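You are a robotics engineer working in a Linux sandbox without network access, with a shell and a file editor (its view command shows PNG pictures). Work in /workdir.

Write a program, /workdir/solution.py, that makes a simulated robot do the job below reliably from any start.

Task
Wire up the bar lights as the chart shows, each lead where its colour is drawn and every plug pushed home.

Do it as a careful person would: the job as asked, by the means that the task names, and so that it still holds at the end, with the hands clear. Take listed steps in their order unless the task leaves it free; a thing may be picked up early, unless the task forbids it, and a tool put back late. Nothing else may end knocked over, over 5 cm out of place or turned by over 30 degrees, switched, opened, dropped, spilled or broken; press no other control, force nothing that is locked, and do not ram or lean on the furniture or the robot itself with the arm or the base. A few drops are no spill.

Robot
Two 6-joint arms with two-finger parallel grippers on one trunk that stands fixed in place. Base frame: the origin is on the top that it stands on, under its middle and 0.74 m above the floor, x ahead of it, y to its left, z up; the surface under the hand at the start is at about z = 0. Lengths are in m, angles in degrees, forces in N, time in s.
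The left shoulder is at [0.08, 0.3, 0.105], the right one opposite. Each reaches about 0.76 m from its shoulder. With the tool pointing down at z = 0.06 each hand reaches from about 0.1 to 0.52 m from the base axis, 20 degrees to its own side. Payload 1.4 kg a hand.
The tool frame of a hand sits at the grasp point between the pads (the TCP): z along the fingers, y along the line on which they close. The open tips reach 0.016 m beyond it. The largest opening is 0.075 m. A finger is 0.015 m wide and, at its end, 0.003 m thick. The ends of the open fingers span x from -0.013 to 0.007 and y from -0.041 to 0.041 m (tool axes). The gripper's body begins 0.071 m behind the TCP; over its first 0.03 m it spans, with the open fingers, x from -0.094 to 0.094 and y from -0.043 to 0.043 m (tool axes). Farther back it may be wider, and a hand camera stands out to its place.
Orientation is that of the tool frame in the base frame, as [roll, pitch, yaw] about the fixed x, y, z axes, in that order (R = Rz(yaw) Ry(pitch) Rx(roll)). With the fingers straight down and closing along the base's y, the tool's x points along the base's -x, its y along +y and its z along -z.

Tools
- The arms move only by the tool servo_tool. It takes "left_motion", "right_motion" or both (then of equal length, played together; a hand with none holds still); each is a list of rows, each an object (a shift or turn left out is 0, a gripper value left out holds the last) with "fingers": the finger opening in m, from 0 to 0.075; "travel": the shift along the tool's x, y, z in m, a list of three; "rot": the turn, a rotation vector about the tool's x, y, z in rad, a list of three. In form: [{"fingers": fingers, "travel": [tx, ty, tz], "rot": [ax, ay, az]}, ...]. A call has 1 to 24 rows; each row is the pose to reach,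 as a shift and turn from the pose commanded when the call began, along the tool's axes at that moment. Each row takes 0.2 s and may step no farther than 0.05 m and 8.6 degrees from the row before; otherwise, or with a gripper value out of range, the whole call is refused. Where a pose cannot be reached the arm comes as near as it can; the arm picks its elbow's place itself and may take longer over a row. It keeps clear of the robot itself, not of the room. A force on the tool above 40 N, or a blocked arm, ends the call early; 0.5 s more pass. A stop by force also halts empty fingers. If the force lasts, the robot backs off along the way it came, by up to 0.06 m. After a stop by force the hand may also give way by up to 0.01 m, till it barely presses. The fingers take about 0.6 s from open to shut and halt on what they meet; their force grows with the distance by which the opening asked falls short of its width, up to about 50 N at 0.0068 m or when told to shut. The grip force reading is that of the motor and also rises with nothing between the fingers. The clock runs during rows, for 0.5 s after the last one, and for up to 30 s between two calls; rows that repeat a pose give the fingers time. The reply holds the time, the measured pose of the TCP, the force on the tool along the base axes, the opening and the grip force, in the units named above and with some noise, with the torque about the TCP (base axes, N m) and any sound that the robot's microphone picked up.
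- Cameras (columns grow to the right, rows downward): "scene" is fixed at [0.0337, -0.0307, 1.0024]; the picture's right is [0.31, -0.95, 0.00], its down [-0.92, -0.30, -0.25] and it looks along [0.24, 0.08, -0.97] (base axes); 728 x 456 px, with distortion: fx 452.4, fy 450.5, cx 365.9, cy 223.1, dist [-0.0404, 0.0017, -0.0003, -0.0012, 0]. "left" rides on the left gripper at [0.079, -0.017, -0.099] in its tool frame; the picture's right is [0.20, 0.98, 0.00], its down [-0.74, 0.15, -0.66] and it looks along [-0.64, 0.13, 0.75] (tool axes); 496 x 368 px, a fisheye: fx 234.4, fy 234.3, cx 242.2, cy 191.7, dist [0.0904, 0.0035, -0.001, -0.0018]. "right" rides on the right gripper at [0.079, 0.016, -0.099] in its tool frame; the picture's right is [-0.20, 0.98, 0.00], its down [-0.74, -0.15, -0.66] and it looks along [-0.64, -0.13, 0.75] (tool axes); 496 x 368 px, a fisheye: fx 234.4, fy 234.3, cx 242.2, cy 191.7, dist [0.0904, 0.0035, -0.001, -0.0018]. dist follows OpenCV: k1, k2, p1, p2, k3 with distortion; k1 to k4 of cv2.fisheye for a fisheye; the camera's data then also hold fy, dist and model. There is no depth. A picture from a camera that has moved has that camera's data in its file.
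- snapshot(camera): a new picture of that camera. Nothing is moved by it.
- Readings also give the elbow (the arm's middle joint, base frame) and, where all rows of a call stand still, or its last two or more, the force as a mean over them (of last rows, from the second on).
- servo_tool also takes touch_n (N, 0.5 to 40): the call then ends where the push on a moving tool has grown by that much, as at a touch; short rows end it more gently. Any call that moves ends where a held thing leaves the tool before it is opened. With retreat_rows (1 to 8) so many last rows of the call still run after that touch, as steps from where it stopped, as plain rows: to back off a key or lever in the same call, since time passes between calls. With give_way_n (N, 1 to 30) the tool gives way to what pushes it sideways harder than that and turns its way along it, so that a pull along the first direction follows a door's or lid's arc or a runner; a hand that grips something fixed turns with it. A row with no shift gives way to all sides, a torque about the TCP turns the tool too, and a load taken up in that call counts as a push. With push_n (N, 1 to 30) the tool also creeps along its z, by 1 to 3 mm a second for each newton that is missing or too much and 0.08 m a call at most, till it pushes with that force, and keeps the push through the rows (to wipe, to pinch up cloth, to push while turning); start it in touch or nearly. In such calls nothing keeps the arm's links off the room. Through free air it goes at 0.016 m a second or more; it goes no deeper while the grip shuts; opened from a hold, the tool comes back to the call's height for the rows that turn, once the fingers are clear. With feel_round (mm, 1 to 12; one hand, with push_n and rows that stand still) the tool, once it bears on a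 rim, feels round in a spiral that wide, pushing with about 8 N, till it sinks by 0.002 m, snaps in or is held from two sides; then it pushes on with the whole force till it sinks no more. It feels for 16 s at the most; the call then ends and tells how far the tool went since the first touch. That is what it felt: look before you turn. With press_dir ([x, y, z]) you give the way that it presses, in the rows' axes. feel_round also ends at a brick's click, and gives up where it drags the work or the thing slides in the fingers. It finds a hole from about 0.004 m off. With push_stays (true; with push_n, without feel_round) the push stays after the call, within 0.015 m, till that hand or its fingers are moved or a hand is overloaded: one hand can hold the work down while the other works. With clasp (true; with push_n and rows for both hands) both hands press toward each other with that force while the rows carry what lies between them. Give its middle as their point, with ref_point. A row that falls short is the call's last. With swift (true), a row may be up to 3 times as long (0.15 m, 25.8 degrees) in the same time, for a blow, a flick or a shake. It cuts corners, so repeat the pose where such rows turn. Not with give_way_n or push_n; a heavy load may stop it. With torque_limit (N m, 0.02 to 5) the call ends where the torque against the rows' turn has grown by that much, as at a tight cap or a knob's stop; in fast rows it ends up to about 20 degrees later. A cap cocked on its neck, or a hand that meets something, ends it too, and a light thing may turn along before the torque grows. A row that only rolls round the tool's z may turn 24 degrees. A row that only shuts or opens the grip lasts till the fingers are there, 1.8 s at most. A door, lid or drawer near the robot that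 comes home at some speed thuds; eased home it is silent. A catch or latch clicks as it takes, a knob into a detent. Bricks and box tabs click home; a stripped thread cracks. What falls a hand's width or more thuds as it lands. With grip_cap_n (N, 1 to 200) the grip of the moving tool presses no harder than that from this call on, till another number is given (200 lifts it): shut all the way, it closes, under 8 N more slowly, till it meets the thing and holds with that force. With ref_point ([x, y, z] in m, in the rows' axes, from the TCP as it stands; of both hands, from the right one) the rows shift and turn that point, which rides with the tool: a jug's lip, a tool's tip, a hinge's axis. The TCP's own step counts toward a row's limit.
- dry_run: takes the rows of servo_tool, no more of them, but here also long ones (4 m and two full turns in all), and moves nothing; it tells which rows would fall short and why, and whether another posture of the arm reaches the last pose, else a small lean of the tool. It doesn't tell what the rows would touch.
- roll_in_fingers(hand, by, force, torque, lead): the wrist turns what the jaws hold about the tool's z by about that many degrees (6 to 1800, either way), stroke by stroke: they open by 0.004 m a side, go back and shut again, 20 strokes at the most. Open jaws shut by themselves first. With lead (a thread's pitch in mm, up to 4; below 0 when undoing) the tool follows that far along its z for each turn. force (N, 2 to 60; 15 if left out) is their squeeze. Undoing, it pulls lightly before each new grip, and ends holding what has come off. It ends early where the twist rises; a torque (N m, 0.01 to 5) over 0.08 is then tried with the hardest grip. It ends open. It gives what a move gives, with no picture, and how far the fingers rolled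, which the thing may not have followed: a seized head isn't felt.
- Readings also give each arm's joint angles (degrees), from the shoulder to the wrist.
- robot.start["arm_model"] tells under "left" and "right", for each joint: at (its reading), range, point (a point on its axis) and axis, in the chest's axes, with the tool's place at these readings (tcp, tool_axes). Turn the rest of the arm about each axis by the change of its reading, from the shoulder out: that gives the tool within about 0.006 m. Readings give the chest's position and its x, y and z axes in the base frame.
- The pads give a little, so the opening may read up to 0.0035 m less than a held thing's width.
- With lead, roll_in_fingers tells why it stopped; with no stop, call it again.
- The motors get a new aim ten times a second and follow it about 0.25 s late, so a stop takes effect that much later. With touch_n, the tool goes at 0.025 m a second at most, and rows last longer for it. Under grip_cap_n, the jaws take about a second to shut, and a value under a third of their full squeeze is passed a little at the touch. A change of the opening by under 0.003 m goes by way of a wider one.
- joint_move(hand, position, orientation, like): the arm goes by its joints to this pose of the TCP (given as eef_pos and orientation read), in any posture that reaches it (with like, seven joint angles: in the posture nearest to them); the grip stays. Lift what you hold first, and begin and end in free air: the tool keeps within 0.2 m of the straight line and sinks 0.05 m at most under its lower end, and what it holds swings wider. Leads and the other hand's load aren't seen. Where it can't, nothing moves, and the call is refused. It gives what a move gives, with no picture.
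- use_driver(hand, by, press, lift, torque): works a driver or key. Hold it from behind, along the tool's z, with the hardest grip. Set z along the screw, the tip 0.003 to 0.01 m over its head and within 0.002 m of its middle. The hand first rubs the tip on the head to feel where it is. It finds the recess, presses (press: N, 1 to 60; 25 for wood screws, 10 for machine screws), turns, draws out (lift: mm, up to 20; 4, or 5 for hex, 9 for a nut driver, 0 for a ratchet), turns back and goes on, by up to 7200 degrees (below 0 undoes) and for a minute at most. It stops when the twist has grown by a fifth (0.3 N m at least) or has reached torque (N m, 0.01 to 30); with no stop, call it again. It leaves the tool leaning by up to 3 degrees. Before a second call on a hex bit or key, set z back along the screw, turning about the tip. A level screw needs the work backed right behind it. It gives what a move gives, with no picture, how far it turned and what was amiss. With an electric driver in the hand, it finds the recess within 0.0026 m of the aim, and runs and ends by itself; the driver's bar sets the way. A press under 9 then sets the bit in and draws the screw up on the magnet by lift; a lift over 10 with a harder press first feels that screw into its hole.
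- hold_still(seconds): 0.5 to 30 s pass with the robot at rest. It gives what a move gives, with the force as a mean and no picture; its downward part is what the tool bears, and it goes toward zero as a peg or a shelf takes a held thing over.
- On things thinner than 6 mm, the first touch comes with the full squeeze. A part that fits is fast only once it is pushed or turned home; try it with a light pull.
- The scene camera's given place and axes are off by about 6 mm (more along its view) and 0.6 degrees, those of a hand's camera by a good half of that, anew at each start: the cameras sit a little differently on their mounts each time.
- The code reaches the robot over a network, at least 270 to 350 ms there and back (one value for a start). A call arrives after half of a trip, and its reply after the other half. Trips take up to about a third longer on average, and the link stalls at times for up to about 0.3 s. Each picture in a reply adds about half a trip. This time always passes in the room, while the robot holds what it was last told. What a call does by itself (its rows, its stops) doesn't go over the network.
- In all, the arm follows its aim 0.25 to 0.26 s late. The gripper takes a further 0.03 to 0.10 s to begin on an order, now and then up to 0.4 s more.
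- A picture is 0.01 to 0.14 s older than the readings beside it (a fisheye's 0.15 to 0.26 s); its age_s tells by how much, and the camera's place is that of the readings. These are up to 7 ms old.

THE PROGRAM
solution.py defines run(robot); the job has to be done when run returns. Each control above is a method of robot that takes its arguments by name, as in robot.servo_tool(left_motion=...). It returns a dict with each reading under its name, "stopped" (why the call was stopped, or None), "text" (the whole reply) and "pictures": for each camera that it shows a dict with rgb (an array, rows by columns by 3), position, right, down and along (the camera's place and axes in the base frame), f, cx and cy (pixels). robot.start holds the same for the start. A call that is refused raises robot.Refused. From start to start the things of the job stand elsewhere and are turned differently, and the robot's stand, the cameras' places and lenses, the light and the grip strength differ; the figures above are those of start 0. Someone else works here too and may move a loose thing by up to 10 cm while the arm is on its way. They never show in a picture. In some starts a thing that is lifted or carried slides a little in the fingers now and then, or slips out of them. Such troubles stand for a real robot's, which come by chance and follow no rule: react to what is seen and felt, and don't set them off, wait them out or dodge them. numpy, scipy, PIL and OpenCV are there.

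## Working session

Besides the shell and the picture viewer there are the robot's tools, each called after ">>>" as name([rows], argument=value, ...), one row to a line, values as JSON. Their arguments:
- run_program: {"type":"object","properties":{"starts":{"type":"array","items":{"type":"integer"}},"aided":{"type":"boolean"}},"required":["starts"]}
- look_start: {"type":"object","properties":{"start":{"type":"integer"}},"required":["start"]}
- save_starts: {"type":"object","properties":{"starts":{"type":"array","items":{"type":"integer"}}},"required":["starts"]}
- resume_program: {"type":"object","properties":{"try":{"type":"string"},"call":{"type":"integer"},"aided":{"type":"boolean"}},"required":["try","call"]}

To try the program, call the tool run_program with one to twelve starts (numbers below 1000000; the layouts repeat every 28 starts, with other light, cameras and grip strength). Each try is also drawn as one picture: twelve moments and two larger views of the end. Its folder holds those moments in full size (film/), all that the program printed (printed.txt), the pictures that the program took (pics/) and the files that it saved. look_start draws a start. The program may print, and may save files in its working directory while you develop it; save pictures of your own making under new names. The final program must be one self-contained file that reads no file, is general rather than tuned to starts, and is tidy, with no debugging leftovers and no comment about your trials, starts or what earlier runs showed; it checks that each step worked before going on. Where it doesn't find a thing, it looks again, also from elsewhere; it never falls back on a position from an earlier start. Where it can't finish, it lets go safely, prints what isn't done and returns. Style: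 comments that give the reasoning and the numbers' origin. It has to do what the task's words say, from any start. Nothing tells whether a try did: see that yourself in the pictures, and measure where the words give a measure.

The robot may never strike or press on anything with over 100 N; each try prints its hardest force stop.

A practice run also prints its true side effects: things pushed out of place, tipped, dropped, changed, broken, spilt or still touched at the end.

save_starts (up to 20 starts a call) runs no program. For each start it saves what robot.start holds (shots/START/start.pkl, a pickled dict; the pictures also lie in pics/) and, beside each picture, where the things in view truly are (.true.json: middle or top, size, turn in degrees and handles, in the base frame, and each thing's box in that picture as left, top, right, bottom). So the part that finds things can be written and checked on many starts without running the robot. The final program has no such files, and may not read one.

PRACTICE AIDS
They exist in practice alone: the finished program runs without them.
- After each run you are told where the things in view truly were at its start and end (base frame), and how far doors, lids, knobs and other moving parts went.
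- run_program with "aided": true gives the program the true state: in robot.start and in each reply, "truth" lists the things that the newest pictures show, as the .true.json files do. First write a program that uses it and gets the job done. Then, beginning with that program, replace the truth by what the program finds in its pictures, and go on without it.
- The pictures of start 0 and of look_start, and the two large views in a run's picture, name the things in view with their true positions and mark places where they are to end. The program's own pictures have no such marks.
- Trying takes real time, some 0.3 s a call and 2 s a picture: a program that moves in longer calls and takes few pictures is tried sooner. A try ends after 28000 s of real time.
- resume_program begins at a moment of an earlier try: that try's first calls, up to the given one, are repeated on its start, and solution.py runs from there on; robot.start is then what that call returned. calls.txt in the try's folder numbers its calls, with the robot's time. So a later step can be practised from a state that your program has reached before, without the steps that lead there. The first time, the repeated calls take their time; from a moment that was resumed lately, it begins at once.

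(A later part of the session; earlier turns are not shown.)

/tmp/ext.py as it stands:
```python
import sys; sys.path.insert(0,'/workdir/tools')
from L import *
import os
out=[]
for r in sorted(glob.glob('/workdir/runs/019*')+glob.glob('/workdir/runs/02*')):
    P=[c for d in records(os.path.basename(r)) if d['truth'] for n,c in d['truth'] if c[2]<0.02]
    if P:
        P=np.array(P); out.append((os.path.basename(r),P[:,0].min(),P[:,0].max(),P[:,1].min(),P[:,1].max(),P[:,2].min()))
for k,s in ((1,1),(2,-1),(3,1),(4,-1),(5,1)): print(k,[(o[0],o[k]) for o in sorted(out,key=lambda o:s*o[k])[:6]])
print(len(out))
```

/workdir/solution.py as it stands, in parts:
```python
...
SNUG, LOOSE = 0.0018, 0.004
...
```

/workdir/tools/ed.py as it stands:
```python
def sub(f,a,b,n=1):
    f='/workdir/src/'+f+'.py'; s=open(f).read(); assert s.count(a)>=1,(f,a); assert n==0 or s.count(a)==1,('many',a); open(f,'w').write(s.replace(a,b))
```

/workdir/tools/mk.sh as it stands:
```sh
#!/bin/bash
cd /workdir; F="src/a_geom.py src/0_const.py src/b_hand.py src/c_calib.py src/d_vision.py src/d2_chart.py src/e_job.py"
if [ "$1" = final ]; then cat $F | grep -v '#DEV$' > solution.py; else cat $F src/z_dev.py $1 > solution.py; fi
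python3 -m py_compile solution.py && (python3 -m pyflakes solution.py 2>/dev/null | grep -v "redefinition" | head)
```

```bash
cd /workdir && sed -i "s|    P=\[c for d|    if not os.path.exists(r+'/log.pkl'): continue\n    P=[c for d|" /tmp/ext.py && python3 /tmp/ext.py
```

```text
1 [('029_start194', np.float64(0.124)), ('029_start181', np.float64(0.145)), ('019_start11', np.float64(0.15)), ('020_start115', np.float64(0.15)), ('029_start186', np.float64(0.155)), ('025_start148', np.float64(0.161))]
2 [('024_start132', np.float64(0.521)), ('026_start132', np.float64(0.51)), ('020_start121', np.float64(0.455)), ('027_start149', np.float64(0.455)), ('024_start138', np.float64(0.453)), ('028_start172', np.float64(0.449))]
3 [('019_start10', np.float64(-0.319)), ('028_start172', np.float64(-0.309)), ('027_start149', np.float64(-0.297)), ('029_start182', np.float64(-0.275)), ('025_start145', np.float64(-0.255)), ('021_start129', np.float64(-0.235))]
4 [('024_start138', np.float64(0.34)), ('029_start194', np.float64(0.329)), ('020_start115', np.float64(0.276)), ('019_start12', np.float64(0.251)), ('028_start180', np.float64(0.238)), ('028_start171', np.float64(0.229))]
5 [('019_start10', np.float64(0.006)), ('019_start11', np.float64(0.006)), ('019_start12', np.float64(0.006)), ('020_start112', np.float64(0.006)), ('020_start113', np.float64(0.006)), ('020_start115', np.float64(0.006))]
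49
```

```bash
cd /workdir && PYTHONPATH=tools python3 - <<'E'
from ed import sub
sub('e_job','''        self.play = SNUG                 # how far its plug may seem to stand out
''','')
sub('e_job','''        socket.play = LOOSE
''','')
sub('e_job','np.mean(shorts) < socket.play - 0.0004','np.mean(shorts) < SNUG - 0.0004')
sub('e_job','(short > socket.play or not socket.home)','(short > SNUG or not socket.home)')
sub('e_job','TRIES = 18                               # grips and searches for each socket','TRIES = 30                               # grips and searches for each socket; a tangle can take a dozen')
E
grep -n "play\b" src/*.py; tools/mk.sh final; awk 'length>120{print FNR": "length}' solution.py; grep -n "note(\|keep(\|show(\|jlog\|DEV\|truth\|open(\|pickle" solution.py; grep -n -i "trial\|earlier run\|start [0-9]\|practice\|layout" solution.py; sed -n '/^# -* grips/,$p' solution.py | sed -n 1,330p
```

```text
196:DEVICES = ((0, 0, 0.12, 0.042, 0.0), (1, 1, 0.03, 0.03, 0.02), (2, 5, 0.031, 0.031, 0.0),
1281:        for first, last, left, right, crown in DEVICES:
# ------------------------------------------------------------------ grips

class Grip:
    """One way to take a plug from the table. `at` is where the pads' middle comes along the lead,
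    and `skew` how far the hand's heading is off the lead's there (180: back to front)."""

    def __init__(self, plug, at, lean, roll, skew, gap):
        self.style = at, lean, roll, skew, gap
        self.by_cable, self.cable = at < BOOT_END, plug.cable.path
        self.plug = plug = plug.hanging_from(at) if self.by_cable else plug
        self.gap, self.heading = gap, plug.heading + skew
        self.R = attitude(self.heading, lean - plug.dip * (abs(skew) < 90), roll)
        self.ahead = along_heading(self.heading)
        self.up = np.cross(self.ahead, self.R[:, 1])
        self.corner = plug.centre + at * plug.axis - PAD_AHEAD * self.ahead
        # The pressed fingertips meet the table at a good half of the height that the cameras give.
        self.table = 0.6 * plug.floor

    def pose(self, height, gap=None):
        """The tool's pose with the lower fingertip at `height` over the table."""
        spread = (self.gap if gap is None else gap) / 2 + 0.003
        lowest = self.corner[2] - self.table - spread * abs(self.R[2, 1])
        return self.corner + self.up * (height - lowest) / self.up[2] - self.R @ FINGERTIP, self.R

    def crowding(self, cables):
        """The share of the place under and between the fingers that other cables take."""
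        outer = self.gap / 2 + 0.005
        swept = (self.corner + np.linspace(-0.004, 0.013, 8)[:, None, None] * self.ahead
                 + np.linspace(-outer, outer, 17)[:, None] * np.cross(Z, self.ahead))
        if not self.by_cable:
            return cables.at(swept).mean()
        meant = distance(swept[..., None, :2], self.cable[:, :2]).min(-1) < 0.007
        return np.where(meant, cables.at(swept, self.plug.colour), cables.at(swept)).mean()


def grip_styles():
    """All ways to grip, the best first, with their costs. Only the plain ones leave the plug so that
    it can go straight into a socket; after the others it has to be laid down again, which costs 1.
    All other costs are rough estimates, in that unit, of the extra handling that a choice risks."""
    styles = []
    for at, lean, roll, skew, gap in itertools.product(
            (GRIP_AT, GRIP_AT - 0.003, 0.002, 0.008, *CABLE_AT), (LEAN, 20, 6), (0, 12, -12, 24, -24, 36, -36),
            (0, 18, -18, 180, 162, 198), (0.03, 0.021)):
        plain = BOOT_END < at <= GRIP_AT and lean == LEAN and abs(roll) <= 12 and abs(skew) < 90
        cost = ((not plain) + (roll / 40) ** 2 + 0.4 * (skew % 180 != 0) + 0.4 * (skew > 90)
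                + 0.15 * (gap < 0.03) + 0.15 * (at != GRIP_AT) + 0.002 * abs(lean - 20) * (not plain))
        if at < BOOT_END:                # at the full lean, only the pads' corners reach a cable
            cost += 0.4 - 5 * at + 0.5 * (lean == LEAN)
        styles.append((cost, plain, (at, lean, roll, skew, gap)))
    return sorted(styles, key=lambda style: style[0])


def plain_hold(colour):
    """A plug in tool axes as the plain grip leaves it."""
    R = attitude(0, LEAN)
    return Plug(colour, FINGERTIP + R.T @ [PAD_AHEAD - GRIP_AT, 0, BODY_RADIUS], R.T @ X)


def levelled(held, heading, roll=0.0):
    """Tool axes in which the held plug lies level and points along `heading`."""
    axis = held.axis
    if axis[0] > 0:                                              # gripped back to front
        axis, heading = -axis, heading + 180
    lean = np.degrees(np.arctan2(axis[2], -axis[0]))
    R = attitude(heading, lean, roll)
    return turn(np.cross(R @ axis, along_heading(heading))) @ R


# ------------------------------------------------------------------ the job

# Where each hand looks from, as (x, y, z, heading, lean, roll) for the left one; the right one
# mirrors it. They span the arm's working postures, so that every joint's offset shows.
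SURVEY = ((0.36, 0.30, 0.16, 0, 30, 0), (0.42, 0.08, 0.20, -10, 75, 0), (0.33, 0.05, 0.16, 0, 35, 0),
          (0.40, 0.00, 0.13, 0, 30, -15), (0.38, -0.07, 0.10, 0, 30, -20), (0.30, 0.05, 0.14, -60, 15, 0),
          (0.22, 0.08, 0.13, 0, 0, 0), (0.33, 0.17, 0.13, 0, 0, 0), (0.38, 0.30, 0.10, 0, 30, 0),
          (0.34, 0.38, 0.13, 0, 30, 0))
# These look down on all of the table that the arm reaches, along and across.
SEARCH = ((0.39, 0.05, 0.12, 0, 12, -10), (0.26, 0.05, 0.13, 0, 0, 0), (0.24, 0.25, 0.13, 0, 0, 0),
          (0.40, 0.27, 0.12, 0, 5, 0), (0.33, 0.42, 0.13, 20, 5, 0), (0.34, 0.16, 0.12, -90, 10, 0),
          (0.20, 0.08, 0.12, -100, 5, 0), (0.37, 0.00, 0.12, -80, 15, 0))
PARKED = (0.24, 0.47, 0.16, 40, 10, 0)
HOVER = 0.06                             # lifts a carried plug over those that are in their sockets
OVERHEAD = 0.115                         # keeps the fingers over the lamps' bulbs
# A tug on its lead draws a plug out by 2 to 3 mm before the socket lets go. A hand camera judges that
# depth to about 1 mm from overhead, and to 2 mm from just behind the plug.
SNUG, LOOSE = 0.0018, 0.004
TRIES = 30                               # grips and searches for each socket; a tangle can take a dozen


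class Setback(Exception):
    """A step didn't work out; its plug is then looked for and tried again."""


class Socket:
    def __init__(self, number, place, colour):
        self.number, self.place, self.colour = number, place, colour
        self.filled = False              # whether a plug is in it
        self.home = False                # whether that plug is known to be all the way in
        self.tries = 0
        # How far a taut lead may hold the hand off its aim. Each newton makes about 4 mm, and the
        # lead's other plug comes out at about 10 N.
        self.pull = 0.025

    def __str__(self):
        return f'socket {self.number + 1} from the left ({self.colour})'


class Job:
    def __init__(self, robot):
        self.robot = robot
        self.hands = [Hand(robot, 'left'), Hand(robot, 'right')]
        self.working = None              # the hand that isn't parked
        self.sockets, self.devices, self.front_x = [], [], np.inf
        self.views = []                  # the latest pictures, the newest first
        self.moves = 0                   # how often leads have been handled
        self.loose = []                  # plugs believed to lie on the table
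        self.last_seen = {}              # for each colour, where one of its plugs last lay
        self.missed = set()              # colours searched for in vain since the last plug went in
        self.failed = []                 # grips that didn't work, as (where, style)
        self.laid = []                   # plugs as they were laid down
        self.styles = grip_styles()

    # ---------------------------------------------------------- getting about

    def solids(self):
        """The devices and the chart behind them, the arms' feet with their plates, the scene camera's
        mast, and the plugs in place with the start of their cables."""
        feet = [hand.chain.points[0] for hand in self.hands]
        return (self.devices + [(post - [0.06, 0.06, 0.2], post + [0.06, 0.06, 0.2]) for post in feet + [0.1 * Z]]
                + [(foot - [0.055, 0.115, 0.2], foot + [0.055, 0.115, 0]) for foot in feet]
                + [(s.place - [0.06, 0.007, 0.012], s.place + [0, 0.007, 0.007]) for s in self.sockets if s.filled])

    def travel(self, hand, p, R, gap=None):
        """Take a hand somewhere, well above whatever lies on the table, with the other one parked."""
        if self.working not in (None, hand):
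            self.park(self.working)
        self.working = hand
        for near_enough in (0, 0.03):
            arrived = hand.travel(p, R, self.solids() + [slab(0.04)], gap)
            self.check_hold(hand)
            if arrived or distance(hand.pose[0], p) < near_enough:
                return
        raise Setback('the arm was stopped on its way')

    def go_to(self, hand, x, y, z, heading, lean, roll):
        self.travel(hand, np.array([x, y * hand.side, z]),
                    attitude(heading * hand.side, lean, roll * hand.side), WIDE)

    def park(self, hand):
        self.go_to(hand, *PARKED)
        self.working = None

    @staticmethod
    def check_hold(hand):
        if hand.held and not hand.holding:
            raise Setback('the plug slipped out of the fingers')
        if hand.held and hand.popped:
            raise Setback('a plug was pulled out of its socket')

    def let_go(self, hand):
        """Open the fingers and rise, having first lowered anything that they hold onto the table."""
        p, R = hand.pose
        if hand.holding:
            p = p - np.clip(p[0] - self.front_x + 0.15, 0, 0.12) * X      # clear of the sockets' cables
            lowest = (p + hand.points(hand.gap) @ R.T)[:, 2].min()
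            hand.move((p, R), (p - max(lowest - 0.002, 0) * Z, R), step=0.012)
        self.moves += hand.held is not None
        hand.held = None
        hand.fingers(max(hand.gap, 0.024))
        p, R = hand.pose
        rise = 0.07 - (p + R @ FINGERTIP)[2]
        if rise > 0.005:
            hand.move((p + rise * unit(Z - R[:, 1] * R[2, 1]), R))

    # ---------------------------------------------------------- looking

    def survey(self):
        """Calibrate both arms, and find the sockets, their colours on the chart, and the plugs."""
        views = [hand.adopt(View(self.robot.start['pictures'][hand.name])) for hand in self.hands]
        for shift in ([0, 0, 0], [-0.03, 0.04, 0.01], [0.01, 0.08, 0.02]):
            for hand in self.hands:
                for pose in SURVEY:
                    self.go_to(hand, *np.add(pose[:3], shift), *pose[3:])
                    views.append(hand.look())
            explained = calibrate(self.hands, views)
            places = find_sockets(views) if explained > 0.6 else None     # a good fit explains about 0.85
            ahead = [view for view in views if view.tool_R[0, 2] > 0.85]
            colours = read_chart(ahead, places[:, 0].mean()) if places is not None else None
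            if colours:
                break
            views = views[-2 * len(SURVEY):]
        else:
            raise Setback("the sockets and the chart couldn't be made out")
        self.lay_out(places, colours)
        for view in views:
            if view.tool_R[2, 2] < -0.8:
                self.notice(view)

    def lay_out(self, places, colours):
        """Note the sockets, and boxes round the devices that they belong to."""
        # The devices stand in one line, which is better known than each socket's own depth.
        self.front_x, _, level = np.median(places, axis=0)
        places[np.abs(places[:, 0] - self.front_x) < 0.005, 0] = self.front_x
        places[:, 2] = (places[:, 2] + level) / 2
        self.sockets = [Socket(*each) for each in zip(range(8), places, colours)]
        for first, last, left, right, crown in DEVICES:
            x, _, z = places[first:last + 1].mean(0)
            low = np.array([x, places[last, 1] - right, -0.1])
            high = np.array([x + 0.12, places[first, 1] + left, z + ABOVE_SOCKET])
            self.devices += [(low, high)] + [(low + 0.012 * X, high + crown * Z)] * (crown > 0)
        self.devices.append((np.array([self.front_x + 0.11, -1, -0.1]), np.array([2, 1, 0.3])))
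        for socket in self.sockets:
            if not self.serving(socket):
                socket.tries = TRIES

    def look(self, hand):
        view = hand.look()
        self.notice(view)
        return view

    def trust(self, plug):
        """Near sightings count for more than far ones, and less once leads have been handled since.
        A plug seen afresh from overhead comes to about 0.7."""
        return plug.score - distance(plug.centre, plug.view.p) - 0.1 * min(self.moves - plug.view.moves, 2)

    def notice(self, view):
        """Bring what is known of the loose plugs up to date with a view."""
        view.moves, view.plugs = self.moves, []
        self.views = [view] + self.views[:15]
        for colour in {s.colour for s in self.sockets if not s.filled}:
            # A plug in a socket or in the fingers looks like one on the table behind it.
            decoys = [s.place - BODY_LENGTH / 2 * X for s in self.sockets if s.filled and s.colour == colour]
            if view.held and view.held.colour == colour:
                decoys.append(view.tool_p + view.tool_R @ view.held.centre)
            seen = [plug for plug in plugs_on_table(view, colour, self.devices)
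                    if all(np.linalg.norm(np.cross(unit(plug.centre - view.p), decoy - view.p)) > 0.016
                           for decoy in decoys)]
            view.plugs += seen
            for old in [plug for plug in self.loose if plug.colour == colour]:
                again = nearest(seen, old.centre, 0.025)
                score, shown = plug_scores(view, colour, old.centre[None], old.axis[None])
                if again and self.trust(old) > self.trust(again) and score[0] > 0.3:
                    seen.remove(again)
                elif again or (distance(old.centre, view.p) < 0.3 and shown[0] > 0.95 and score[0] < 0.2):
                    self.forget(old)
            self.loose += seen

    def forget(self, plug):
        self.last_seen[plug.colour] = plug.centre
        self.loose = [other for other in self.loose
                      if other.colour != plug.colour or distance(other.centre, plug.centre) > 0.01]

    def empty_sockets(self, colour):
        return [s for s in self.sockets if s.colour == colour and not s.filled]

    def loose_plugs(self, colour):
        """The likeliest plugs of a colour, no more than it has empty sockets."""
        plugs = sorted((p for p in self.loose if p.colour == colour), key=self.trust, reverse=True)
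        return plugs[:len(self.empty_sockets(colour))]

    def search(self, socket):
        """Look over the table until a plug for this socket shows: first about where one last lay, and
        each time from slightly different places."""
        socket.tries += 1
        near = self.last_seen.get(socket.colour, socket.place)
        shift = 0.025 * along_heading(137 * socket.tries)
        for hand in sorted(self.hands, key=lambda hand: -hand.side * near[1]):
            for pose in sorted(SEARCH, key=lambda pose: distance(np.array(pose[:3]) * [1, hand.side, 0], near)):
                self.go_to(hand, *(pose[:3] + shift), *pose[3:])
                self.look(hand)
                if any(self.trust(plug) > 0.4 for plug in self.loose_plugs(socket.colour)):
                    return
        self.missed.add(socket.colour)

    def look_again(self, hand, plug, reach):
        """The plug as a new picture shows it within `reach` of where it was, or None."""
        return nearest([p for p in self.look(hand).plugs if p.colour == plug.colour], plug.centre, reach)

    def hover_over(self, hand, place, headings):
        """Bring the camera over a place, with the hand as upright as can be and at one of these headings."""
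        bearing = heading_of(place - hand.chain.points[0])
        for lean, way in itertools.product((3, 12, 22, 35), (*headings, bearing, bearing + 70, bearing - 70)):
            # This puts the place about 20 degrees inside the picture's steepest edge.
            p = place * [1, 1, 0] + (0.018 - 0.002 * lean) * along_heading(way) + OVERHEAD * Z
            p[0], R = min(p[0], self.front_x - 0.01), attitude(way, lean)
            if hand.reach(p, R) is not None and clearance(p + hand.points(WIDE) @ R.T, self.solids()) > 0.003:
                self.travel(hand, p, R, WIDE)
                return

    def look_down_on(self, hand, plug, place, headings):
        """Look for a plug from right above a place, where cables in the air hide the least of the table.
        One that hangs along the plug hides it from there, so then look from either side."""
        self.forget(plug)
        for aside in (0, 0.05, -0.05):
            self.hover_over(hand, place + aside * np.cross(Z, plug.axis), headings)
            seen = self.look_again(hand, plug, 0.15)
            if seen:
                return seen
            if is_gone(self.views[0], plug):
                break
        raise Setback("the plug isn't where it was")

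    def look_along(self, hand, plug):
        """Look at a plug from above with the picture's width along its cable, so that much of that shows."""
        path = plug.cable.path
        back = unit(path[min(len(path) - 1, 20)] - plug.centre)
        place = plug.centre + 0.06 * back
        return self.look_down_on(hand, plug, place, sorted(
            heading_of(back) + np.array([90, -90]), key=lambda heading: abs(hand.swing(place, heading))))

    # ---------------------------------------------------------- picking up and laying down

    def way_in(self, hand, socket, held):
        """The tool's axes in which this hand can push that plug into a socket, or None. Rolling the
        hand about the plug brings sockets on the far side within reach, with the elbow well bent."""
        for roll in (0, 10, 20, 30):
            R = levelled(held, 0, -roll * hand.side)
            p = socket.place - R @ held.front
            if (held.axis[0] < 0 and distance(held.centre, FINGERTIP) < 0.025
                    and hand.reach(p, R, 5.0, 52.0) is not None
                    and clearance(p + hand.points(0.014, False) @ R.T, self.devices + [slab(0.005)]) > 0.001):
                return R
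        return None

    def serving(self, socket):
        """The hands that can bring a plug to this socket, the nearer one first."""
        return [hand for hand in sorted(self.hands, key=lambda hand: -hand.side * socket.place[1])
                if self.way_in(hand, socket, plain_hold(socket.colour)) is not None]

    def cables_round(self, plug):
```

```bash
cd /workdir && ls && wc -l solution.py && python3 -c "import ast;ast.parse(open('solution.py').read())" && grep -n "DEV" solution.py | head; rm -rf runs/*/pics; df -h . | tail -1; ls runs | tail -5
```

```text
__pycache__
old
pics
runs
shots
solution.py
src
start0
tools
v
1861 solution.py
196:DEVICES = ((0, 0, 0.12, 0.042, 0.0), (1, 1, 0.03, 0.03, 0.02), (2, 5, 0.031, 0.031, 0.0),
1281:        for first, last, left, right, crown in DEVICES:
/dev/vda        252G  4.1G   78G   6% /
029_start182
029_start183
029_start184
029_start186
029_start194
```

```bash
cd /workdir && sed -n 1,420p solution.py
```

```text
"""Wires up the bar lights as the chart shows.

The arms' readings are degrees off, and a socket takes a pin from only 2 mm off. So both hands first
look round, and those pictures calibrate the arms, locate the eight sockets and show the chart. Then,
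one plug after another: find it on the table, grip it from behind with the hand leaning, measure plug
and socket in one picture, and push until the socket snaps. A plug that can't be gripped that way is
first laid somewhere clear. Each step is checked by picture, sound or opening, and tried again if it
failed; at the end every socket is looked at once more.

Lengths are in metres and angles in degrees (joint angles in radians). A heading is counted from the
base's x toward its y.
"""
import collections
import contextlib
import itertools
import re

import cv2
import numpy as np
from scipy import ndimage
from scipy.spatial.transform import Rotation

# ------------------------------------------------------------------ geometry

X, Y, Z = np.eye(3)
FINGERS_DOWN = np.diag([-1.0, 1.0, -1.0])


def unit(v):
    return v / np.linalg.norm(v, axis=-1, keepdims=True)


def distance(a, b):
    return np.linalg.norm(a - b, axis=-1)


def turn(vector):
    """Rotation matrix of a rotation vector."""
    return cv2.Rodrigues(np.asarray(vector, float))[0]


def turn_of(matrix):
    return Rotation.from_matrix(matrix).as_rotvec()


def angle_between(first, second):
    """Degrees between two rotation matrices."""
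    return np.degrees(np.linalg.norm(turn_of(first.T @ second)))


def nearest_rotation(matrix):
    u, _, v = np.linalg.svd(matrix)
    return u @ v


def wrap(degrees):
    return (degrees + 180.0) % 360.0 - 180.0


def heading_of(v):
    return float(np.degrees(np.arctan2(v[1], v[0])))


def along_heading(degrees, dip=0.0):
    angle, dip = np.broadcast_arrays(np.radians(degrees), np.radians(dip))
    return np.stack([np.cos(angle) * np.cos(dip), np.sin(angle) * np.cos(dip), -np.sin(dip)], -1)


def attitude(heading=0.0, lean=0.0, roll=0.0):
    """Tool axes for a level plug that points along `heading`: the fingertips lead the wrist by
    `lean` along the plug, and the hand is rolled about the plug (tips to its left for roll > 0)."""
    h, l, r = np.radians([heading, lean, roll])
    return turn(h * Z) @ turn(r * X) @ turn(-l * Y) @ FINGERS_DOWN


def skin(corners, spacing):
    """Points about `spacing` apart on the lines between a solid's corners."""
    points = np.concatenate([np.linspace(a, b, int(np.linalg.norm(a - b) / spacing) + 2)
                             for i, a in enumerate(corners) for b in corners[:i]])
    return points[np.unique(np.round(points / spacing), axis=0, return_index=True)[1]]


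def clearance(points, boxes, axis=None):
    """How near points come to upright boxes, each given as (low corner, high corner); below 0 inside."""
    return np.min([np.maximum(low - points, points - high).max(-1).min(axis) for low, high in boxes], axis=0)


def slab(height):
    """All that is lower than `height`, as a box."""
    return np.full(3, -2.0), np.array([2, 2, height])


class View:
    """One picture, with the camera's lens model and its best known pose."""

    def __init__(self, picture):
        self.rgb = picture['rgb']
        self.focal = np.array([picture['f'], picture.get('fy', picture['f'])])
        self.centre = np.array([picture['cx'], picture['cy']])
        self.dist = np.asarray(picture['dist'], float)
        self.fisheye = picture['model'] == 'fisheye'
        self.p = np.asarray(picture['position'], float)
        self.R = nearest_rotation(np.array([picture[k] for k in ('right', 'down', 'along')]).T)

    def pixels(self, points):
        x, y, z = np.moveaxis((np.asarray(points) - self.p) @ self.R, -1, 0)
        k = self.dist
        if self.fisheye:
            r = np.hypot(x, y) + 1e-12
            t = np.minimum(np.arctan2(r, z), 1.5)
            gain = t * (1 + t**2 * (k[0] + t**2 * (k[1] + t**2 * (k[2] + t**2 * k[3])))) / r
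            u, v = gain * x, gain * y
        else:
            a, b = x / np.maximum(z, 1e-3), y / np.maximum(z, 1e-3)
            r2 = np.minimum(a * a + b * b, 4.0)
            gain = 1 + r2 * (k[0] + r2 * (k[1] + r2 * k[4]))
            u = a * gain + 2 * k[2] * a * b + k[3] * (r2 + 2 * a * a)
            v = b * gain + 2 * k[3] * a * b + k[2] * (r2 + 2 * b * b)
        return np.stack([u, v], -1) * self.focal + self.centre

    def bearings(self, pixels):
        """Unit directions of pixels in the camera's own axes."""
        flat = ((np.asarray(pixels, float) - self.centre) / self.focal).reshape(-1, 1, 2)
        undistort = cv2.fisheye.undistortPoints if self.fisheye else cv2.undistortPoints
        flat = undistort(flat, np.eye(3), self.dist).reshape(-1, 2)
        return unit(np.c_[flat, np.ones(len(flat))])

    def on_plane(self, pixels, axis, value):
        """Where the pixels' rays meet the plane on which coordinate `axis` equals `value`."""
        rays = self.bearings(pixels) @ self.R.T
        return self.p + rays * ((value - self.p[axis]) / rays[:, axis])[:, None]

    def sample(self, image, points):
        """The image's values at a 2-D array of points in space; 0 outside the picture."""
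        at = self.pixels(points).astype(np.float32)
        return cv2.remap(image, at[..., 0], at[..., 1], cv2.INTER_LINEAR)


class Chain:
    """Forward and inverse kinematics of one arm, from robot.start['arm_model']."""

    JOINTS = [0, 1, 3, 4, 5, 6]          # the model's third entry is no joint on these arms

    def __init__(self, model, chest):
        self.rest = np.radians(model['at'])[self.JOINTS]
        self.low, self.high = np.radians(model['range'])[self.JOINTS].T
        self.points = np.array(model['point'])[self.JOINTS] + chest
        self.axes = unit(np.array(model['axis'])[self.JOINTS])
        self.tcp = np.array(model['tcp']) + chest
        self.tool = nearest_rotation(np.array(model['tool_axes']).T)

    def forward(self, q):
        """TCP, tool axes, and every joint's axis and point."""
        R, t = np.eye(3), np.zeros(3)
        axes, points = np.empty((6, 3)), np.empty((6, 3))
        for i in range(6):
            axes[i], points[i] = R @ self.axes[i], R @ self.points[i] + t
            R = R @ turn(self.axes[i] * (q[i] - self.rest[i]))
            t = points[i] - R @ self.points[i]
        return R @ self.tcp + t, R @ self.tool, axes, points

    def inverse(self, p, R, q):
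        """Joint angles near q for a pose, and what they miss it by (m, with 1 rad as 0.2 m)."""
        for _ in range(30):
            at, axes_at, axes, points = self.forward(q)
            miss = np.r_[p - at, 0.2 * cv2.Rodrigues(R @ axes_at.T)[0].ravel()]
            if np.linalg.norm(miss) < 5e-5:
                break
            J = np.vstack([np.cross(axes, at - points).T, 0.2 * axes.T])
            step = J.T @ np.linalg.solve(J @ J.T + 1e-4 * np.eye(6), miss)
            q = np.clip(q + step * min(1.0, 0.4 / np.abs(step).max()), self.low, self.high)
        return q, float(np.linalg.norm(miss))


# ------------------------------------------------------------------ sizes

# The gripper in tool axes: the robot's data sheet, filled in from its own cameras' pictures.
# FINGER is the finger on the +y side, shut; FINGERTIP is the tips' corner on the camera's side.
FINGER = np.array([[0.007, 0, 0.016], [-0.008, 0, 0.016], [0.007, 0.003, 0.016], [-0.008, 0.003, 0.016],
                   [0.003, 0, -0.069], [0.003, 0.026, -0.052], [0.003, 0.02, -0.069],
                   [-0.063, 0, -0.042], [-0.063, 0, -0.069]])
FINGERTIP = np.array([0.0062, 0.0, 0.016])
PALM = np.array([[x, y, z] for x in (0.002, -0.09) for y in (-0.048, 0.048) for z in (-0.069, -0.25)])
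CAMERA_SIZE = 0.04
ARM_RADIUS = 0.033                       # of the upper arm
WIDE = 0.075                             # the largest opening

# The leads and devices, as measured in the hand cameras' pictures.
COLOURS = ('red', 'green', 'blue', 'yellow')
BODY_LENGTH, BODY_RADIUS, PIN_RADIUS = 0.028, 0.0065, 0.0027
BOOT_END = -0.022                        # from the body's middle to where the bare cable begins
PIN_LENGTH = {'red': 0.010, 'green': 0.014, 'blue': 0.010, 'yellow': 0.010}    # green is a jack
ABOVE_SOCKET = 0.031                     # from the sockets up to the devices' tops
# For each device: its first and last socket, how far its box reaches to the left and right of
# them, and how far its dome or bulb stands above its top.
DEVICES = ((0, 0, 0.12, 0.042, 0.0), (1, 1, 0.03, 0.03, 0.02), (2, 5, 0.031, 0.031, 0.0),
           (6, 6, 0.042, 0.042, 0.02), (7, 7, 0.042, 0.12, 0.02))

# A finger's far edge slants by 43 degrees. It stays about 7 mm off the device when the hand leans
# by LEAN and the pads' middle is at GRIP_AT from the middle of the plug's body.
LEAN, GRIP_AT = 35.0, -0.005
CABLE_AT = (-0.038, -0.054, -0.07, -0.09, -0.114, -0.142)    # for a plug that can't be got at
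PAD_AHEAD = 0.005                        # from the fingertips' corner to the pads' middle

# ------------------------------------------------------------------ the hands

# What is calibrated for each arm, with the spread expected of it: six joint offsets (the readings
# are said to be 2 to 6 degrees off), the camera's shift and turn on its mount (about 3 mm, more
# along its view, and 0.3 degrees), how far three joints sag (rad for each m of lever), and the
# TCP's error in the start posture ("some millimetres").
ERROR_SPREAD = np.array([0.04] * 6 + [0.004] * 3 + [0.006] * 3 + [0.02] * 3 + [0.006] * 3)

# The joints' springs in N m a radian, from the torques that the readings give for a joint's lag.
STIFFNESS = np.array([80.0, 80.0, 80.0, 10.0, 10.0, 10.0])


class Hand:
    """One arm. Poses are true poses in the base frame unless they are named `read`."""

    def __init__(self, robot, name):
        self.robot, self.name = robot, name
        self.side = 1 if name == 'left' else -1
        self.chain = Chain(robot.start['arm_model'][name], np.array(robot.start['chest position']))
        self.errors = np.zeros(len(ERROR_SPREAD))
        self.snapped = False             # whether a plug was heard to go home since this was last cleared
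        self.popped = False              # the same for a plug that was pulled out
        self.take(robot.start)
        # How the errors would move the TCP in the start posture; that part is taken out again.
        self.at_start = self.joint_effect(self.q, self.read_p)[:3]
        first = View(robot.start['pictures'][name])
        self.mount_p = self.read_R.T @ (first.p - self.read_p)
        self.mount_R = self.read_R.T @ first.R
        self.lens = first
        self.aim_p, self.aim_R, self.aim_gap = self.read_p, self.read_R, WIDE
        self.aim_known = False           # the soft arm rests a little off its commanded pose
        self.first_q = self.q
        self.finger_points = skin(FINGER, 0.005)
        camera = self.mount_p + CAMERA_SIZE * (np.indices((2, 2, 2)).reshape(3, -1).T - 0.5)
        palm = np.maximum(PALM, -0.13)   # farther back comes the wrist, which is slimmer
        self.body_points = np.vstack([skin(palm, 0.012), skin(camera, 0.012)])
        self.held = None                 # the plug in the fingers, in tool axes
        self.held_gap = 0.0              # the opening at which it was gripped

    def take(self, reply):
        """Keep this arm's readings from a reply."""
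        def value(key):
            return reply[f'{self.name}_{key}']
        self.reply = reply
        self.snapped |= 'snap' in str(reply.get('heard'))
        self.popped |= 'pop' in str(reply.get('heard'))
        self.read_p = np.array(value('eef_pos'))
        self.read_R = Rotation.from_euler('xyz', value('orientation'), degrees=True).as_matrix()
        self.q = np.radians(value('joint angles'))[Chain.JOINTS]
        self.gap = value('finger_gap')

    @property
    def holding(self):
        return self.held is not None and self.gap > 0.6 * self.held_gap

    def swing(self, places, heading):
        """How far a heading is turned from the arm's bearing to these places."""
        way = places - self.chain.points[0]
        return wrap(heading - np.degrees(np.arctan2(way[..., 1], way[..., 0])))

    def levers(self, q):
        """Levers of the hand's weight about shoulder, elbow and wrist."""
        _, _, axes, points = self.chain.forward(q)
        return np.cross(points[5] - points[1:4], -Z) @ axes[1]

    def offsets(self, q):
        return self.errors[:6] + np.r_[0, self.errors[12:15] * self.levers(q), 0, 0]

    def joint_effect(self, q, point):
        """How the joint offsets and sags shift and turn something that rides with the tool."""
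        _, _, axes, points = self.chain.forward(q + self.offsets(q))
        joints = np.vstack([np.cross(axes, point - points).T, axes.T])
        return np.hstack([joints, np.zeros((6, 6)), joints[:, 1:4] * self.levers(q), np.zeros((6, 3))])

    def correction(self, q):
        """The rigid motion (R, t) that takes a read pose at these joint angles to the true one."""
        read_p, read_R, _, _ = self.chain.forward(q)
        p, R, _, _ = self.chain.forward(q + self.offsets(q))
        R = R @ read_R.T
        return R, p - R @ read_p + self.errors[15:] - self.at_start @ self.errors

    @property
    def pose(self):
        R, t = self.correction(self.q)
        return R @ self.read_p + t, R @ self.read_R

    def place(self, view):
        """Give a view its calibrated pose. Returns how that pose (shift, turn) depends on the errors."""
        R, t = self.correction(view.q)
        view.tool_R = R @ view.read_R @ self.mount_R.T
        nominal = R @ view.read_p + t
        view.tool_p = nominal - view.tool_R @ self.mount_p
        view.p = nominal + view.tool_R @ self.errors[6:9]
        view.R = view.tool_R @ turn(self.errors[9:12]) @ self.mount_R
        effect = self.joint_effect(view.q, view.p)
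        effect[:3] -= self.at_start
        effect[:, 6:12] = np.kron(np.eye(2), view.tool_R)
        effect[:3, 15:] = np.eye(3)
        return effect

    def look(self):
        view = View(self.robot.snapshot(camera=self.name)['pictures'][self.name])
        return self.adopt(view)

    def adopt(self, view):
        view.hand, view.q, view.gap, view.held = self, self.q, self.gap, self.held
        view.read_p, view.read_R = view.p, view.R
        self.place(view)
        return view

    def mounted_lens(self):
        """This hand's camera with its calibrated pose in the tool's axes."""
        self.lens.p = self.mount_p + self.errors[6:9]
        self.lens.R = turn(self.errors[9:12]) @ self.mount_R
        return self.lens

    def open_view(self, gap, margin=10):
        """The part of this hand's pictures that its own gripper and the lens's rim leave free."""
        lens = self.mounted_lens()
        blocked = np.zeros(lens.rgb.shape[:2], np.uint8)
        solids = [FINGER * [1, s, 1] + [0, s * gap / 2, 0] for s in (1, -1)] + [PALM]
        for solid in solids:
            edges = (solid[:, None, None] + (solid[None, :, None] - solid[:, None, None])
                     * np.linspace(0, 1, 6)[:, None]).reshape(-1, 3)
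            cv2.fillConvexPoly(blocked, cv2.convexHull(lens.pixels(edges).round().astype(np.int32)), 1)
        rows, columns = np.indices(blocked.shape)
        blocked[np.hypot(columns - lens.centre[0], rows - lens.centre[1]) > 270] = 1    # the black corners
        return ndimage.distance_transform_edt(blocked == 0) > margin

    def points(self, gap, with_plug=True):
        """Points on the gripper, its camera and a plug that it holds, in tool axes."""
        parts = [(self.finger_points + gap / 2 * Y) * [1, side, 1] for side in (1, -1)]
        if self.held and with_plug:
            parts.append(self.held.centre + np.outer([0, 0.012, 0.024], self.held.axis))
        return np.vstack(parts + [self.body_points])

    def to_read(self, p, R, q):
        """The read pose at which the tool truly is at (p, R), its joint angles, and the miss."""
        for _ in range(2):
            turn_by, shift = self.correction(q)
            read_p, read_R = turn_by.T @ (p - shift), turn_by.T @ R
            q, miss = self.chain.inverse(read_p, read_R, q)
            if miss > 0.03:
                break
        return read_p, read_R, q, miss

    def reach(self, p, R, spare=3.0, bend=25.0):
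        """Joint angles for a true pose, `spare` degrees inside their limits, with the elbow still
        bent by `bend` degrees and the hand clear of its own upper arm; or None."""
        if np.linalg.norm(p - self.chain.points[1]) > 0.76:      # the arm's stated reach
            return None
        guess, upright = self.first_q.copy(), [0, 5]
        turns = heading_of(p - self.chain.points[0]), self.swing(p, heading_of(np.cross(R[:, 1], Z)))
        guess[upright] = np.radians(turns) * self.chain.axes[upright, 2]
        _, _, q, miss = self.to_read(p, R, np.clip(guess, self.chain.low, self.chain.high))
        room = np.degrees(np.minimum(q - self.chain.low, self.chain.high - q))
        fits = miss < 0.001 and room.min() > spare and np.degrees(q[2]) > bend
        return q if fits and self.off_own_arm(q) > 0.012 else None

    def off_own_arm(self, q):
        """How far the gripper and its camera stay from the upper arm."""
        at, axes, _, pivots = self.chain.forward(q)
        upper_arm = np.linspace(pivots[1], pivots[2], 14)
        return distance((at + self.body_points @ axes.T)[:, None], upper_arm).min() - ARM_RADIUS

    def send(self, rows, **options):
        """Play rows of (read position, read axes, opening) and keep track of the commanded pose.
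        Returns whether they ran to their end."""
        for first in range(0, len(rows), 24):                    # a call takes no more
            part = rows[first:first + 24]
            motion = [{'travel': (self.aim_R.T @ (p - self.aim_p)).tolist(),
                       'rot': turn_of(self.aim_R.T @ R).tolist(), 'fingers': float(min(gap, WIDE))}
                      for p, R, gap in part]
            reply = self.robot.servo_tool(**{f'{self.name}_motion': motion}, **options)
            self.take(reply)
            self.aim_p, self.aim_R, self.aim_gap = part[-1]
            if reply['stopped'] or any('out of reach' in key for key in reply):
                self.aim_p, self.aim_R, self.aim_known = self.read_p, self.read_R, False
                return False
        return True

    def reset_aim(self):
        """Rows count from the commanded pose, which no reading gives. So at the start and after a
        stop, the arm is commanded outright to where it stands."""
        pose = self.read_p, self.read_R
        with contextlib.suppress(self.robot.Refused):
            self.take(self.robot.joint_move(
                hand=self.name, position=self.reply[f'{self.name}_eef_pos'],
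                orientation=self.reply[f'{self.name}_orientation'], like=self.reply[f'{self.name}_joint angles']))
            self.aim_p, self.aim_R, self.aim_known = *pose, True

    def glide(self, aims, step, gap=None, **options):
        """Go through read poses in straight lines, `step` metres and at most 8 degrees a row."""
        gap = self.aim_gap if gap is None else gap
        rows, last_p, last_R = [], self.aim_p, self.aim_R
        for p, R in aims:
            swing = turn_of(last_R.T @ R)
            count = int(max(np.linalg.norm(p - last_p) / step, np.degrees(np.linalg.norm(swing)) / 8)) + 1
            rows += [(last_p + (p - last_p) * k / count, last_R @ turn(swing * k / count), gap)
                     for k in range(1, count + 1)]
            last_p, last_R = p, R
        return self.send(rows, **options)

    def move(self, *poses, step=0.02, gap=None, **options):
        """Go through true poses in straight lines."""
        return self.glide([self.to_read(p, R, self.q)[:2] for p, R in poses], step, gap, **options)

    def press(self, stages, point, step=0.02, gap=None):
        """Go through stages of (true position, axes, force), pressing with that force at `point`.
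        Led there by position alone, the soft wrist would tip by about a degree for each newton and
        cock a plug in its socket; so each joint is aimed as far beyond its place as its spring needs."""
        aims = []
        for p, R, force in stages:
            q = self.to_read(p, R, self.q)[2]
            _, _, axes, pivots = self.chain.forward(q)
            q = q + np.cross(axes, point - pivots) @ force / STIFFNESS
```

>>> run_program(starts=[200,201,202,203,204,205])

```text
start 200: the program ran to its end; ended at 1177 s after 680 calls; force stops 0; side effects: none; picture: runs/030_start200/film.png
truly, at the start (base frame, m): red lead middle [0.306, -0.095, 0.004]; red plug middle [0.267, 0.051, 0.007], turned 114.0 degrees; red plug middle [0.313, 0.054, 0.007], turned 61.0 degrees; green lead middle [0.235, 0.362, 0.002]; green plug middle [0.261, 0.208, 0.007], turned -175.0 degrees; green plug middle [0.305, 0.223, 0.007], turned 23.0 degrees; yellow lead middle [0.395, 0.247, 0.002]; yellow plug middle [0.369, 0.105, 0.007], turned 149.0 degrees; yellow plug middle [0.413, 0.091, 0.007], turned 111.0 degrees; blue lead middle [0.357, -0.162, 0.002]; blue plug middle [0.275, -0.032, 0.007], turned -162.0 degrees; blue plug middle [0.317, -0.013, 0.007], turned 31.0 degrees; wiring chart middle [0.673, 0.029, 0.133], turned -88.0 degrees
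truly, at the end (base frame, m): red lead middle [0.385, 0.169, 0.041]; red plug middle [0.435, 0.108, 0.04], turned 89.0 degrees; red plug middle [0.436, 0.34, 0.04], turned 90.0 degrees; green lead middle [0.291, 0.137, 0.013]; green plug middle [0.438, 0.056, 0.04], turned 103.0 degrees; green plug middle [0.437, 0.225, 0.04], turned -112.0 degrees; yellow lead middle [0.327, -0.055, 0.029]; yellow plug middle [0.435, -0.048, 0.039], turned -87.0 degrees; yellow plug middle [0.436, -0.174, 0.04], turned 89.0 degrees; blue lead middle [0.379, -0.098, 0.035]; blue plug middle [0.436, -0.3, 0.04], turned -90.0 degrees; blue plug middle [0.435, 0.004, 0.04], turned 93.0 degrees; rinser star middle [0.28, -0.86, 0.008], turned -78.0 degrees
Trying again: the fingers didn't close on the plug alone.
Trying again: a plug was pulled out of its socket.

start 201: the program ran to its end; ended at 545 s after 325 calls; force stops 0; side effects: none; picture: runs/030_start201/film.png
truly, at the start (base frame, m): red lead middle [0.399, -0.308, 0.002]; red plug middle [0.372, -0.157, 0.007], turned 68.0 degrees; red plug middle [0.418, -0.156, 0.007], turned 142.0 degrees; green lead middle [0.308, 0.191, 0.004]; green plug middle [0.238, 0.053, 0.007], turned -46.0 degrees; green plug middle [0.276, 0.039, 0.007], turned -115.0 degrees; yellow lead middle [0.265, 0.173, 0.003]; yellow plug middle [0.33, 0.035, 0.007], turned -156.0 degrees; yellow plug middle [0.369, 0.058, 0.007], turned 27.0 degrees; blue lead middle [0.313, -0.337, 0.002]; blue plug middle [0.228, -0.208, 0.007], turned -171.0 degrees; blue plug middle [0.27, -0.189, 0.007], turned 40.0 degrees; wiring chart middle [0.677, -0.005, 0.133], turned -92.0 degrees
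truly, at the end (base frame, m): red lead middle [0.344, 0.125, 0.015]; red plug middle [0.435, 0.29, 0.039], turned -78.0 degrees; red plug middle [0.435, 0.058, 0.039], turned 83.0 degrees; green lead middle [0.387, 0.069, 0.018]; green plug middle [0.438, 0.006, 0.04], turned 97.0 degrees; green plug middle [0.438, 0.175, 0.04], turned -101.0 degrees; yellow lead middle [0.366, -0.069, 0.016]; yellow plug middle [0.435, -0.224, 0.04], turned 90.0 degrees; yellow plug middle [0.435, -0.098, 0.039], turned 172.0 degrees; blue lead middle [0.307, -0.198, 0.013]; blue plug middle [0.435, -0.046, 0.039], turned -18.0 degrees; blue plug middle [0.435, -0.35, 0.039], turned -49.0 degrees
Trying again: the plug isn't where it was.

start 202: the program ran to its end; ended at 534 s after 315 calls; force stops 0; side effects: none; picture: runs/030_start202/film.png
truly, at the start (base frame, m): red lead middle [0.251, -0.083, 0.006]; red plug middle [0.312, 0.056, 0.007], turned -30.0 degrees; red plug middle [0.35, 0.03, 0.007], turned -31.0 degrees; green lead middle [0.282, 0.157, 0.002]; green plug middle [0.207, 0.019, 0.007], turned -17.0 degrees; green plug middle [0.252, 0.006, 0.007], turned -17.0 degrees; yellow lead middle [0.352, 0.31, 0.002]; yellow plug middle [0.377, 0.158, 0.007], turned 10.0 degrees; yellow plug middle [0.399, 0.169, 0.007], turned 35.0 degrees; blue lead middle [0.277, -0.219, 0.002]; blue plug middle [0.188, -0.093, 0.007], turned 175.0 degrees; blue plug middle [0.23, -0.073, 0.007], turned 41.0 degrees; wiring chart middle [0.686, 0.041, 0.133], turned -90.0 degrees
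truly, at the end (base frame, m): red lead middle [0.295, 0.226, 0.016]; red plug middle [0.436, 0.34, 0.04], turned 88.0 degrees; red plug middle [0.436, 0.108, 0.039], turned -45.0 degrees; green lead middle [0.308, 0.16, 0.015]; green plug middle [0.438, 0.225, 0.04], turned 103.0 degrees; green plug middle [0.438, 0.056, 0.039], turned -113.0 degrees; yellow lead middle [0.292, -0.137, 0.013]; yellow plug middle [0.435, -0.175, 0.039], turned 100.0 degrees; yellow plug middle [0.435, -0.048, 0.039], turned 115.0 degrees; blue lead middle [0.307, -0.147, 0.015]; blue plug middle [0.436, 0.004, 0.04], turned 17.0 degrees; blue plug middle [0.436, -0.3, 0.04], turned 95.0 degrees; rinser star middle [0.28, -0.86, 0.008], turned -78.0 degrees

start 203: the program ran to its end; ended at 535 s after 337 calls; force stops 0; side effects: none; picture: runs/030_start203/film.png
truly, at the start (base frame, m): red lead middle [0.304, -0.135, 0.002]; red plug middle [0.333, 0.016, 0.007], turned -10.0 degrees; red plug middle [0.377, 0.001, 0.007], turned 148.0 degrees; green lead middle [0.189, 0.305, 0.002]; green plug middle [0.239, 0.157, 0.007], turned -165.0 degrees; green plug middle [0.28, 0.178, 0.007], turned 32.0 degrees; yellow lead middle [0.39, 0.293, 0.002]; yellow plug middle [0.355, 0.152, 0.007], turned 146.0 degrees; yellow plug middle [0.398, 0.136, 0.007], turned 108.0 degrees; blue lead middle [0.191, -0.101, 0.002]; blue plug middle [0.218, 0.051, 0.007], turned 153.0 degrees; blue plug middle [0.262, 0.036, 0.007], turned -12.0 degrees; wiring chart middle [0.68, 0.049, 0.133], turned -92.0 degrees
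truly, at the end (base frame, m): red lead middle [0.298, 0.256, 0.014]; red plug middle [0.434, 0.39, 0.039], turned -62.0 degrees; red plug middle [0.436, 0.158, 0.039], turned 81.0 degrees; green lead middle [0.311, 0.216, 0.017]; green plug middle [0.438, 0.275, 0.04], turned 103.0 degrees; green plug middle [0.438, 0.106, 0.04], turned -102.0 degrees; yellow lead middle [0.297, -0.048, 0.014]; yellow plug middle [0.435, 0.002, 0.039], turned -178.0 degrees; yellow plug middle [0.435, -0.125, 0.039], turned 97.0 degrees; blue lead middle [0.307, -0.099, 0.017]; blue plug middle [0.436, 0.054, 0.04], turned 81.0 degrees; blue plug middle [0.436, -0.25, 0.04], turned -80.0 degrees; rinser star middle [0.28, -0.81, 0.008], turned -78.0 degrees
Trying again: the plug slipped out of the fingers.

start 204: the program ran to its end; ended at 583 s after 354 calls; force stops 0; side effects: none; picture: runs/030_start204/film.png
truly, at the start (base frame, m): red lead middle [0.383, -0.237, 0.002]; red plug middle [0.391, -0.104, 0.007], turned 173.0 degrees; red plug middle [0.435, -0.09, 0.007], turned 38.0 degrees; green lead middle [0.244, 0.227, 0.002]; green plug middle [0.216, 0.074, 0.007], turned 165.0 degrees; green plug middle [0.263, 0.072, 0.007], turned 3.0 degrees; yellow lead middle [0.348, 0.311, 0.002]; yellow plug middle [0.332, 0.158, 0.007], turned 178.0 degrees; yellow plug middle [0.378, 0.16, 0.007], turned 40.0 degrees; blue lead middle [0.164, -0.139, 0.002]; blue plug middle [0.161, 0.014, 0.007], turned 164.0 degrees; blue plug middle [0.207, 0.008, 0.007], turned 0.0 degrees; wiring chart middle [0.672, 0.051, 0.133], turned -85.0 degrees
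truly, at the end (base frame, m): red lead middle [0.325, 0.228, 0.02]; red plug middle [0.435, 0.339, 0.039], turned -16.0 degrees; red plug middle [0.436, 0.108, 0.039], turned 57.0 degrees; green lead middle [0.292, 0.161, 0.014]; green plug middle [0.438, 0.056, 0.04], turned 116.0 degrees; green plug middle [0.437, 0.225, 0.04], turned 109.0 degrees; yellow lead middle [0.293, -0.088, 0.013]; yellow plug middle [0.435, -0.175, 0.039], turned 124.0 degrees; yellow plug middle [0.435, -0.048, 0.039], turned 120.0 degrees; blue lead middle [0.307, -0.149, 0.016]; blue plug middle [0.436, 0.004, 0.039], turned 67.0 degrees; blue plug middle [0.436, -0.3, 0.039], turned -77.0 degrees; rinser star middle [0.28, -0.86, 0.008], turned -78.0 degrees
Trying again: the fingers didn't close on the plug alone.

start 205: the program ran to its end; ended at 697 s after 410 calls; force stops 1, the hardest at 40 N; side effects: none; picture: runs/030_start205/film.png
truly, at the start (base frame, m): red lead middle [0.367, -0.239, 0.002]; red plug middle [0.413, -0.094, 0.007], turned 65.0 degrees; red plug middle [0.455, -0.112, 0.007], turned -20.0 degrees; green lead middle [0.311, 0.148, 0.002]; green plug middle [0.31, 0.002, 0.007], turned 34.0 degrees; green plug middle [0.356, -0.005, 0.007], turned 0.0 degrees; yellow lead middle [0.325, 0.328, 0.002]; yellow plug middle [0.332, 0.174, 0.007], turned 116.0 degrees; yellow plug middle [0.377, 0.183, 0.007], turned 158.0 degrees; blue lead middle [0.28, -0.106, 0.002]; blue plug middle [0.19, 0.018, 0.007], turned -171.0 degrees; blue plug middle [0.231, 0.039, 0.007], turned 38.0 degrees; wiring chart middle [0.681, 0.012, 0.133], turned -87.0 degrees
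truly, at the end (base frame, m): red lead middle [0.327, 0.18, 0.018]; red plug middle [0.435, 0.34, 0.039], turned -92.0 degrees; red plug middle [0.435, 0.107, 0.04], turned -88.0 degrees; green lead middle [0.345, 0.127, 0.043]; green plug middle [0.438, 0.224, 0.04], turned 89.0 degrees; green plug middle [0.438, 0.056, 0.04], turned 88.0 degrees; yellow lead middle [0.385, -0.001, 0.037]; yellow plug middle [0.434, -0.173, 0.04], turned 89.0 degrees; yellow plug middle [0.436, -0.047, 0.04], turned 95.0 degrees; blue lead middle [0.381, -0.161, 0.016]; blue plug middle [0.435, 0.004, 0.04], turned -32.0 degrees; blue plug middle [0.436, -0.3, 0.039], turned 67.0 degrees; rinser star middle [0.28, -0.86, 0.008], turned -78.0 degrees
Trying again: the plug slipped out of the fingers.
Trying again: the fingers didn't close on the plug alone.
```

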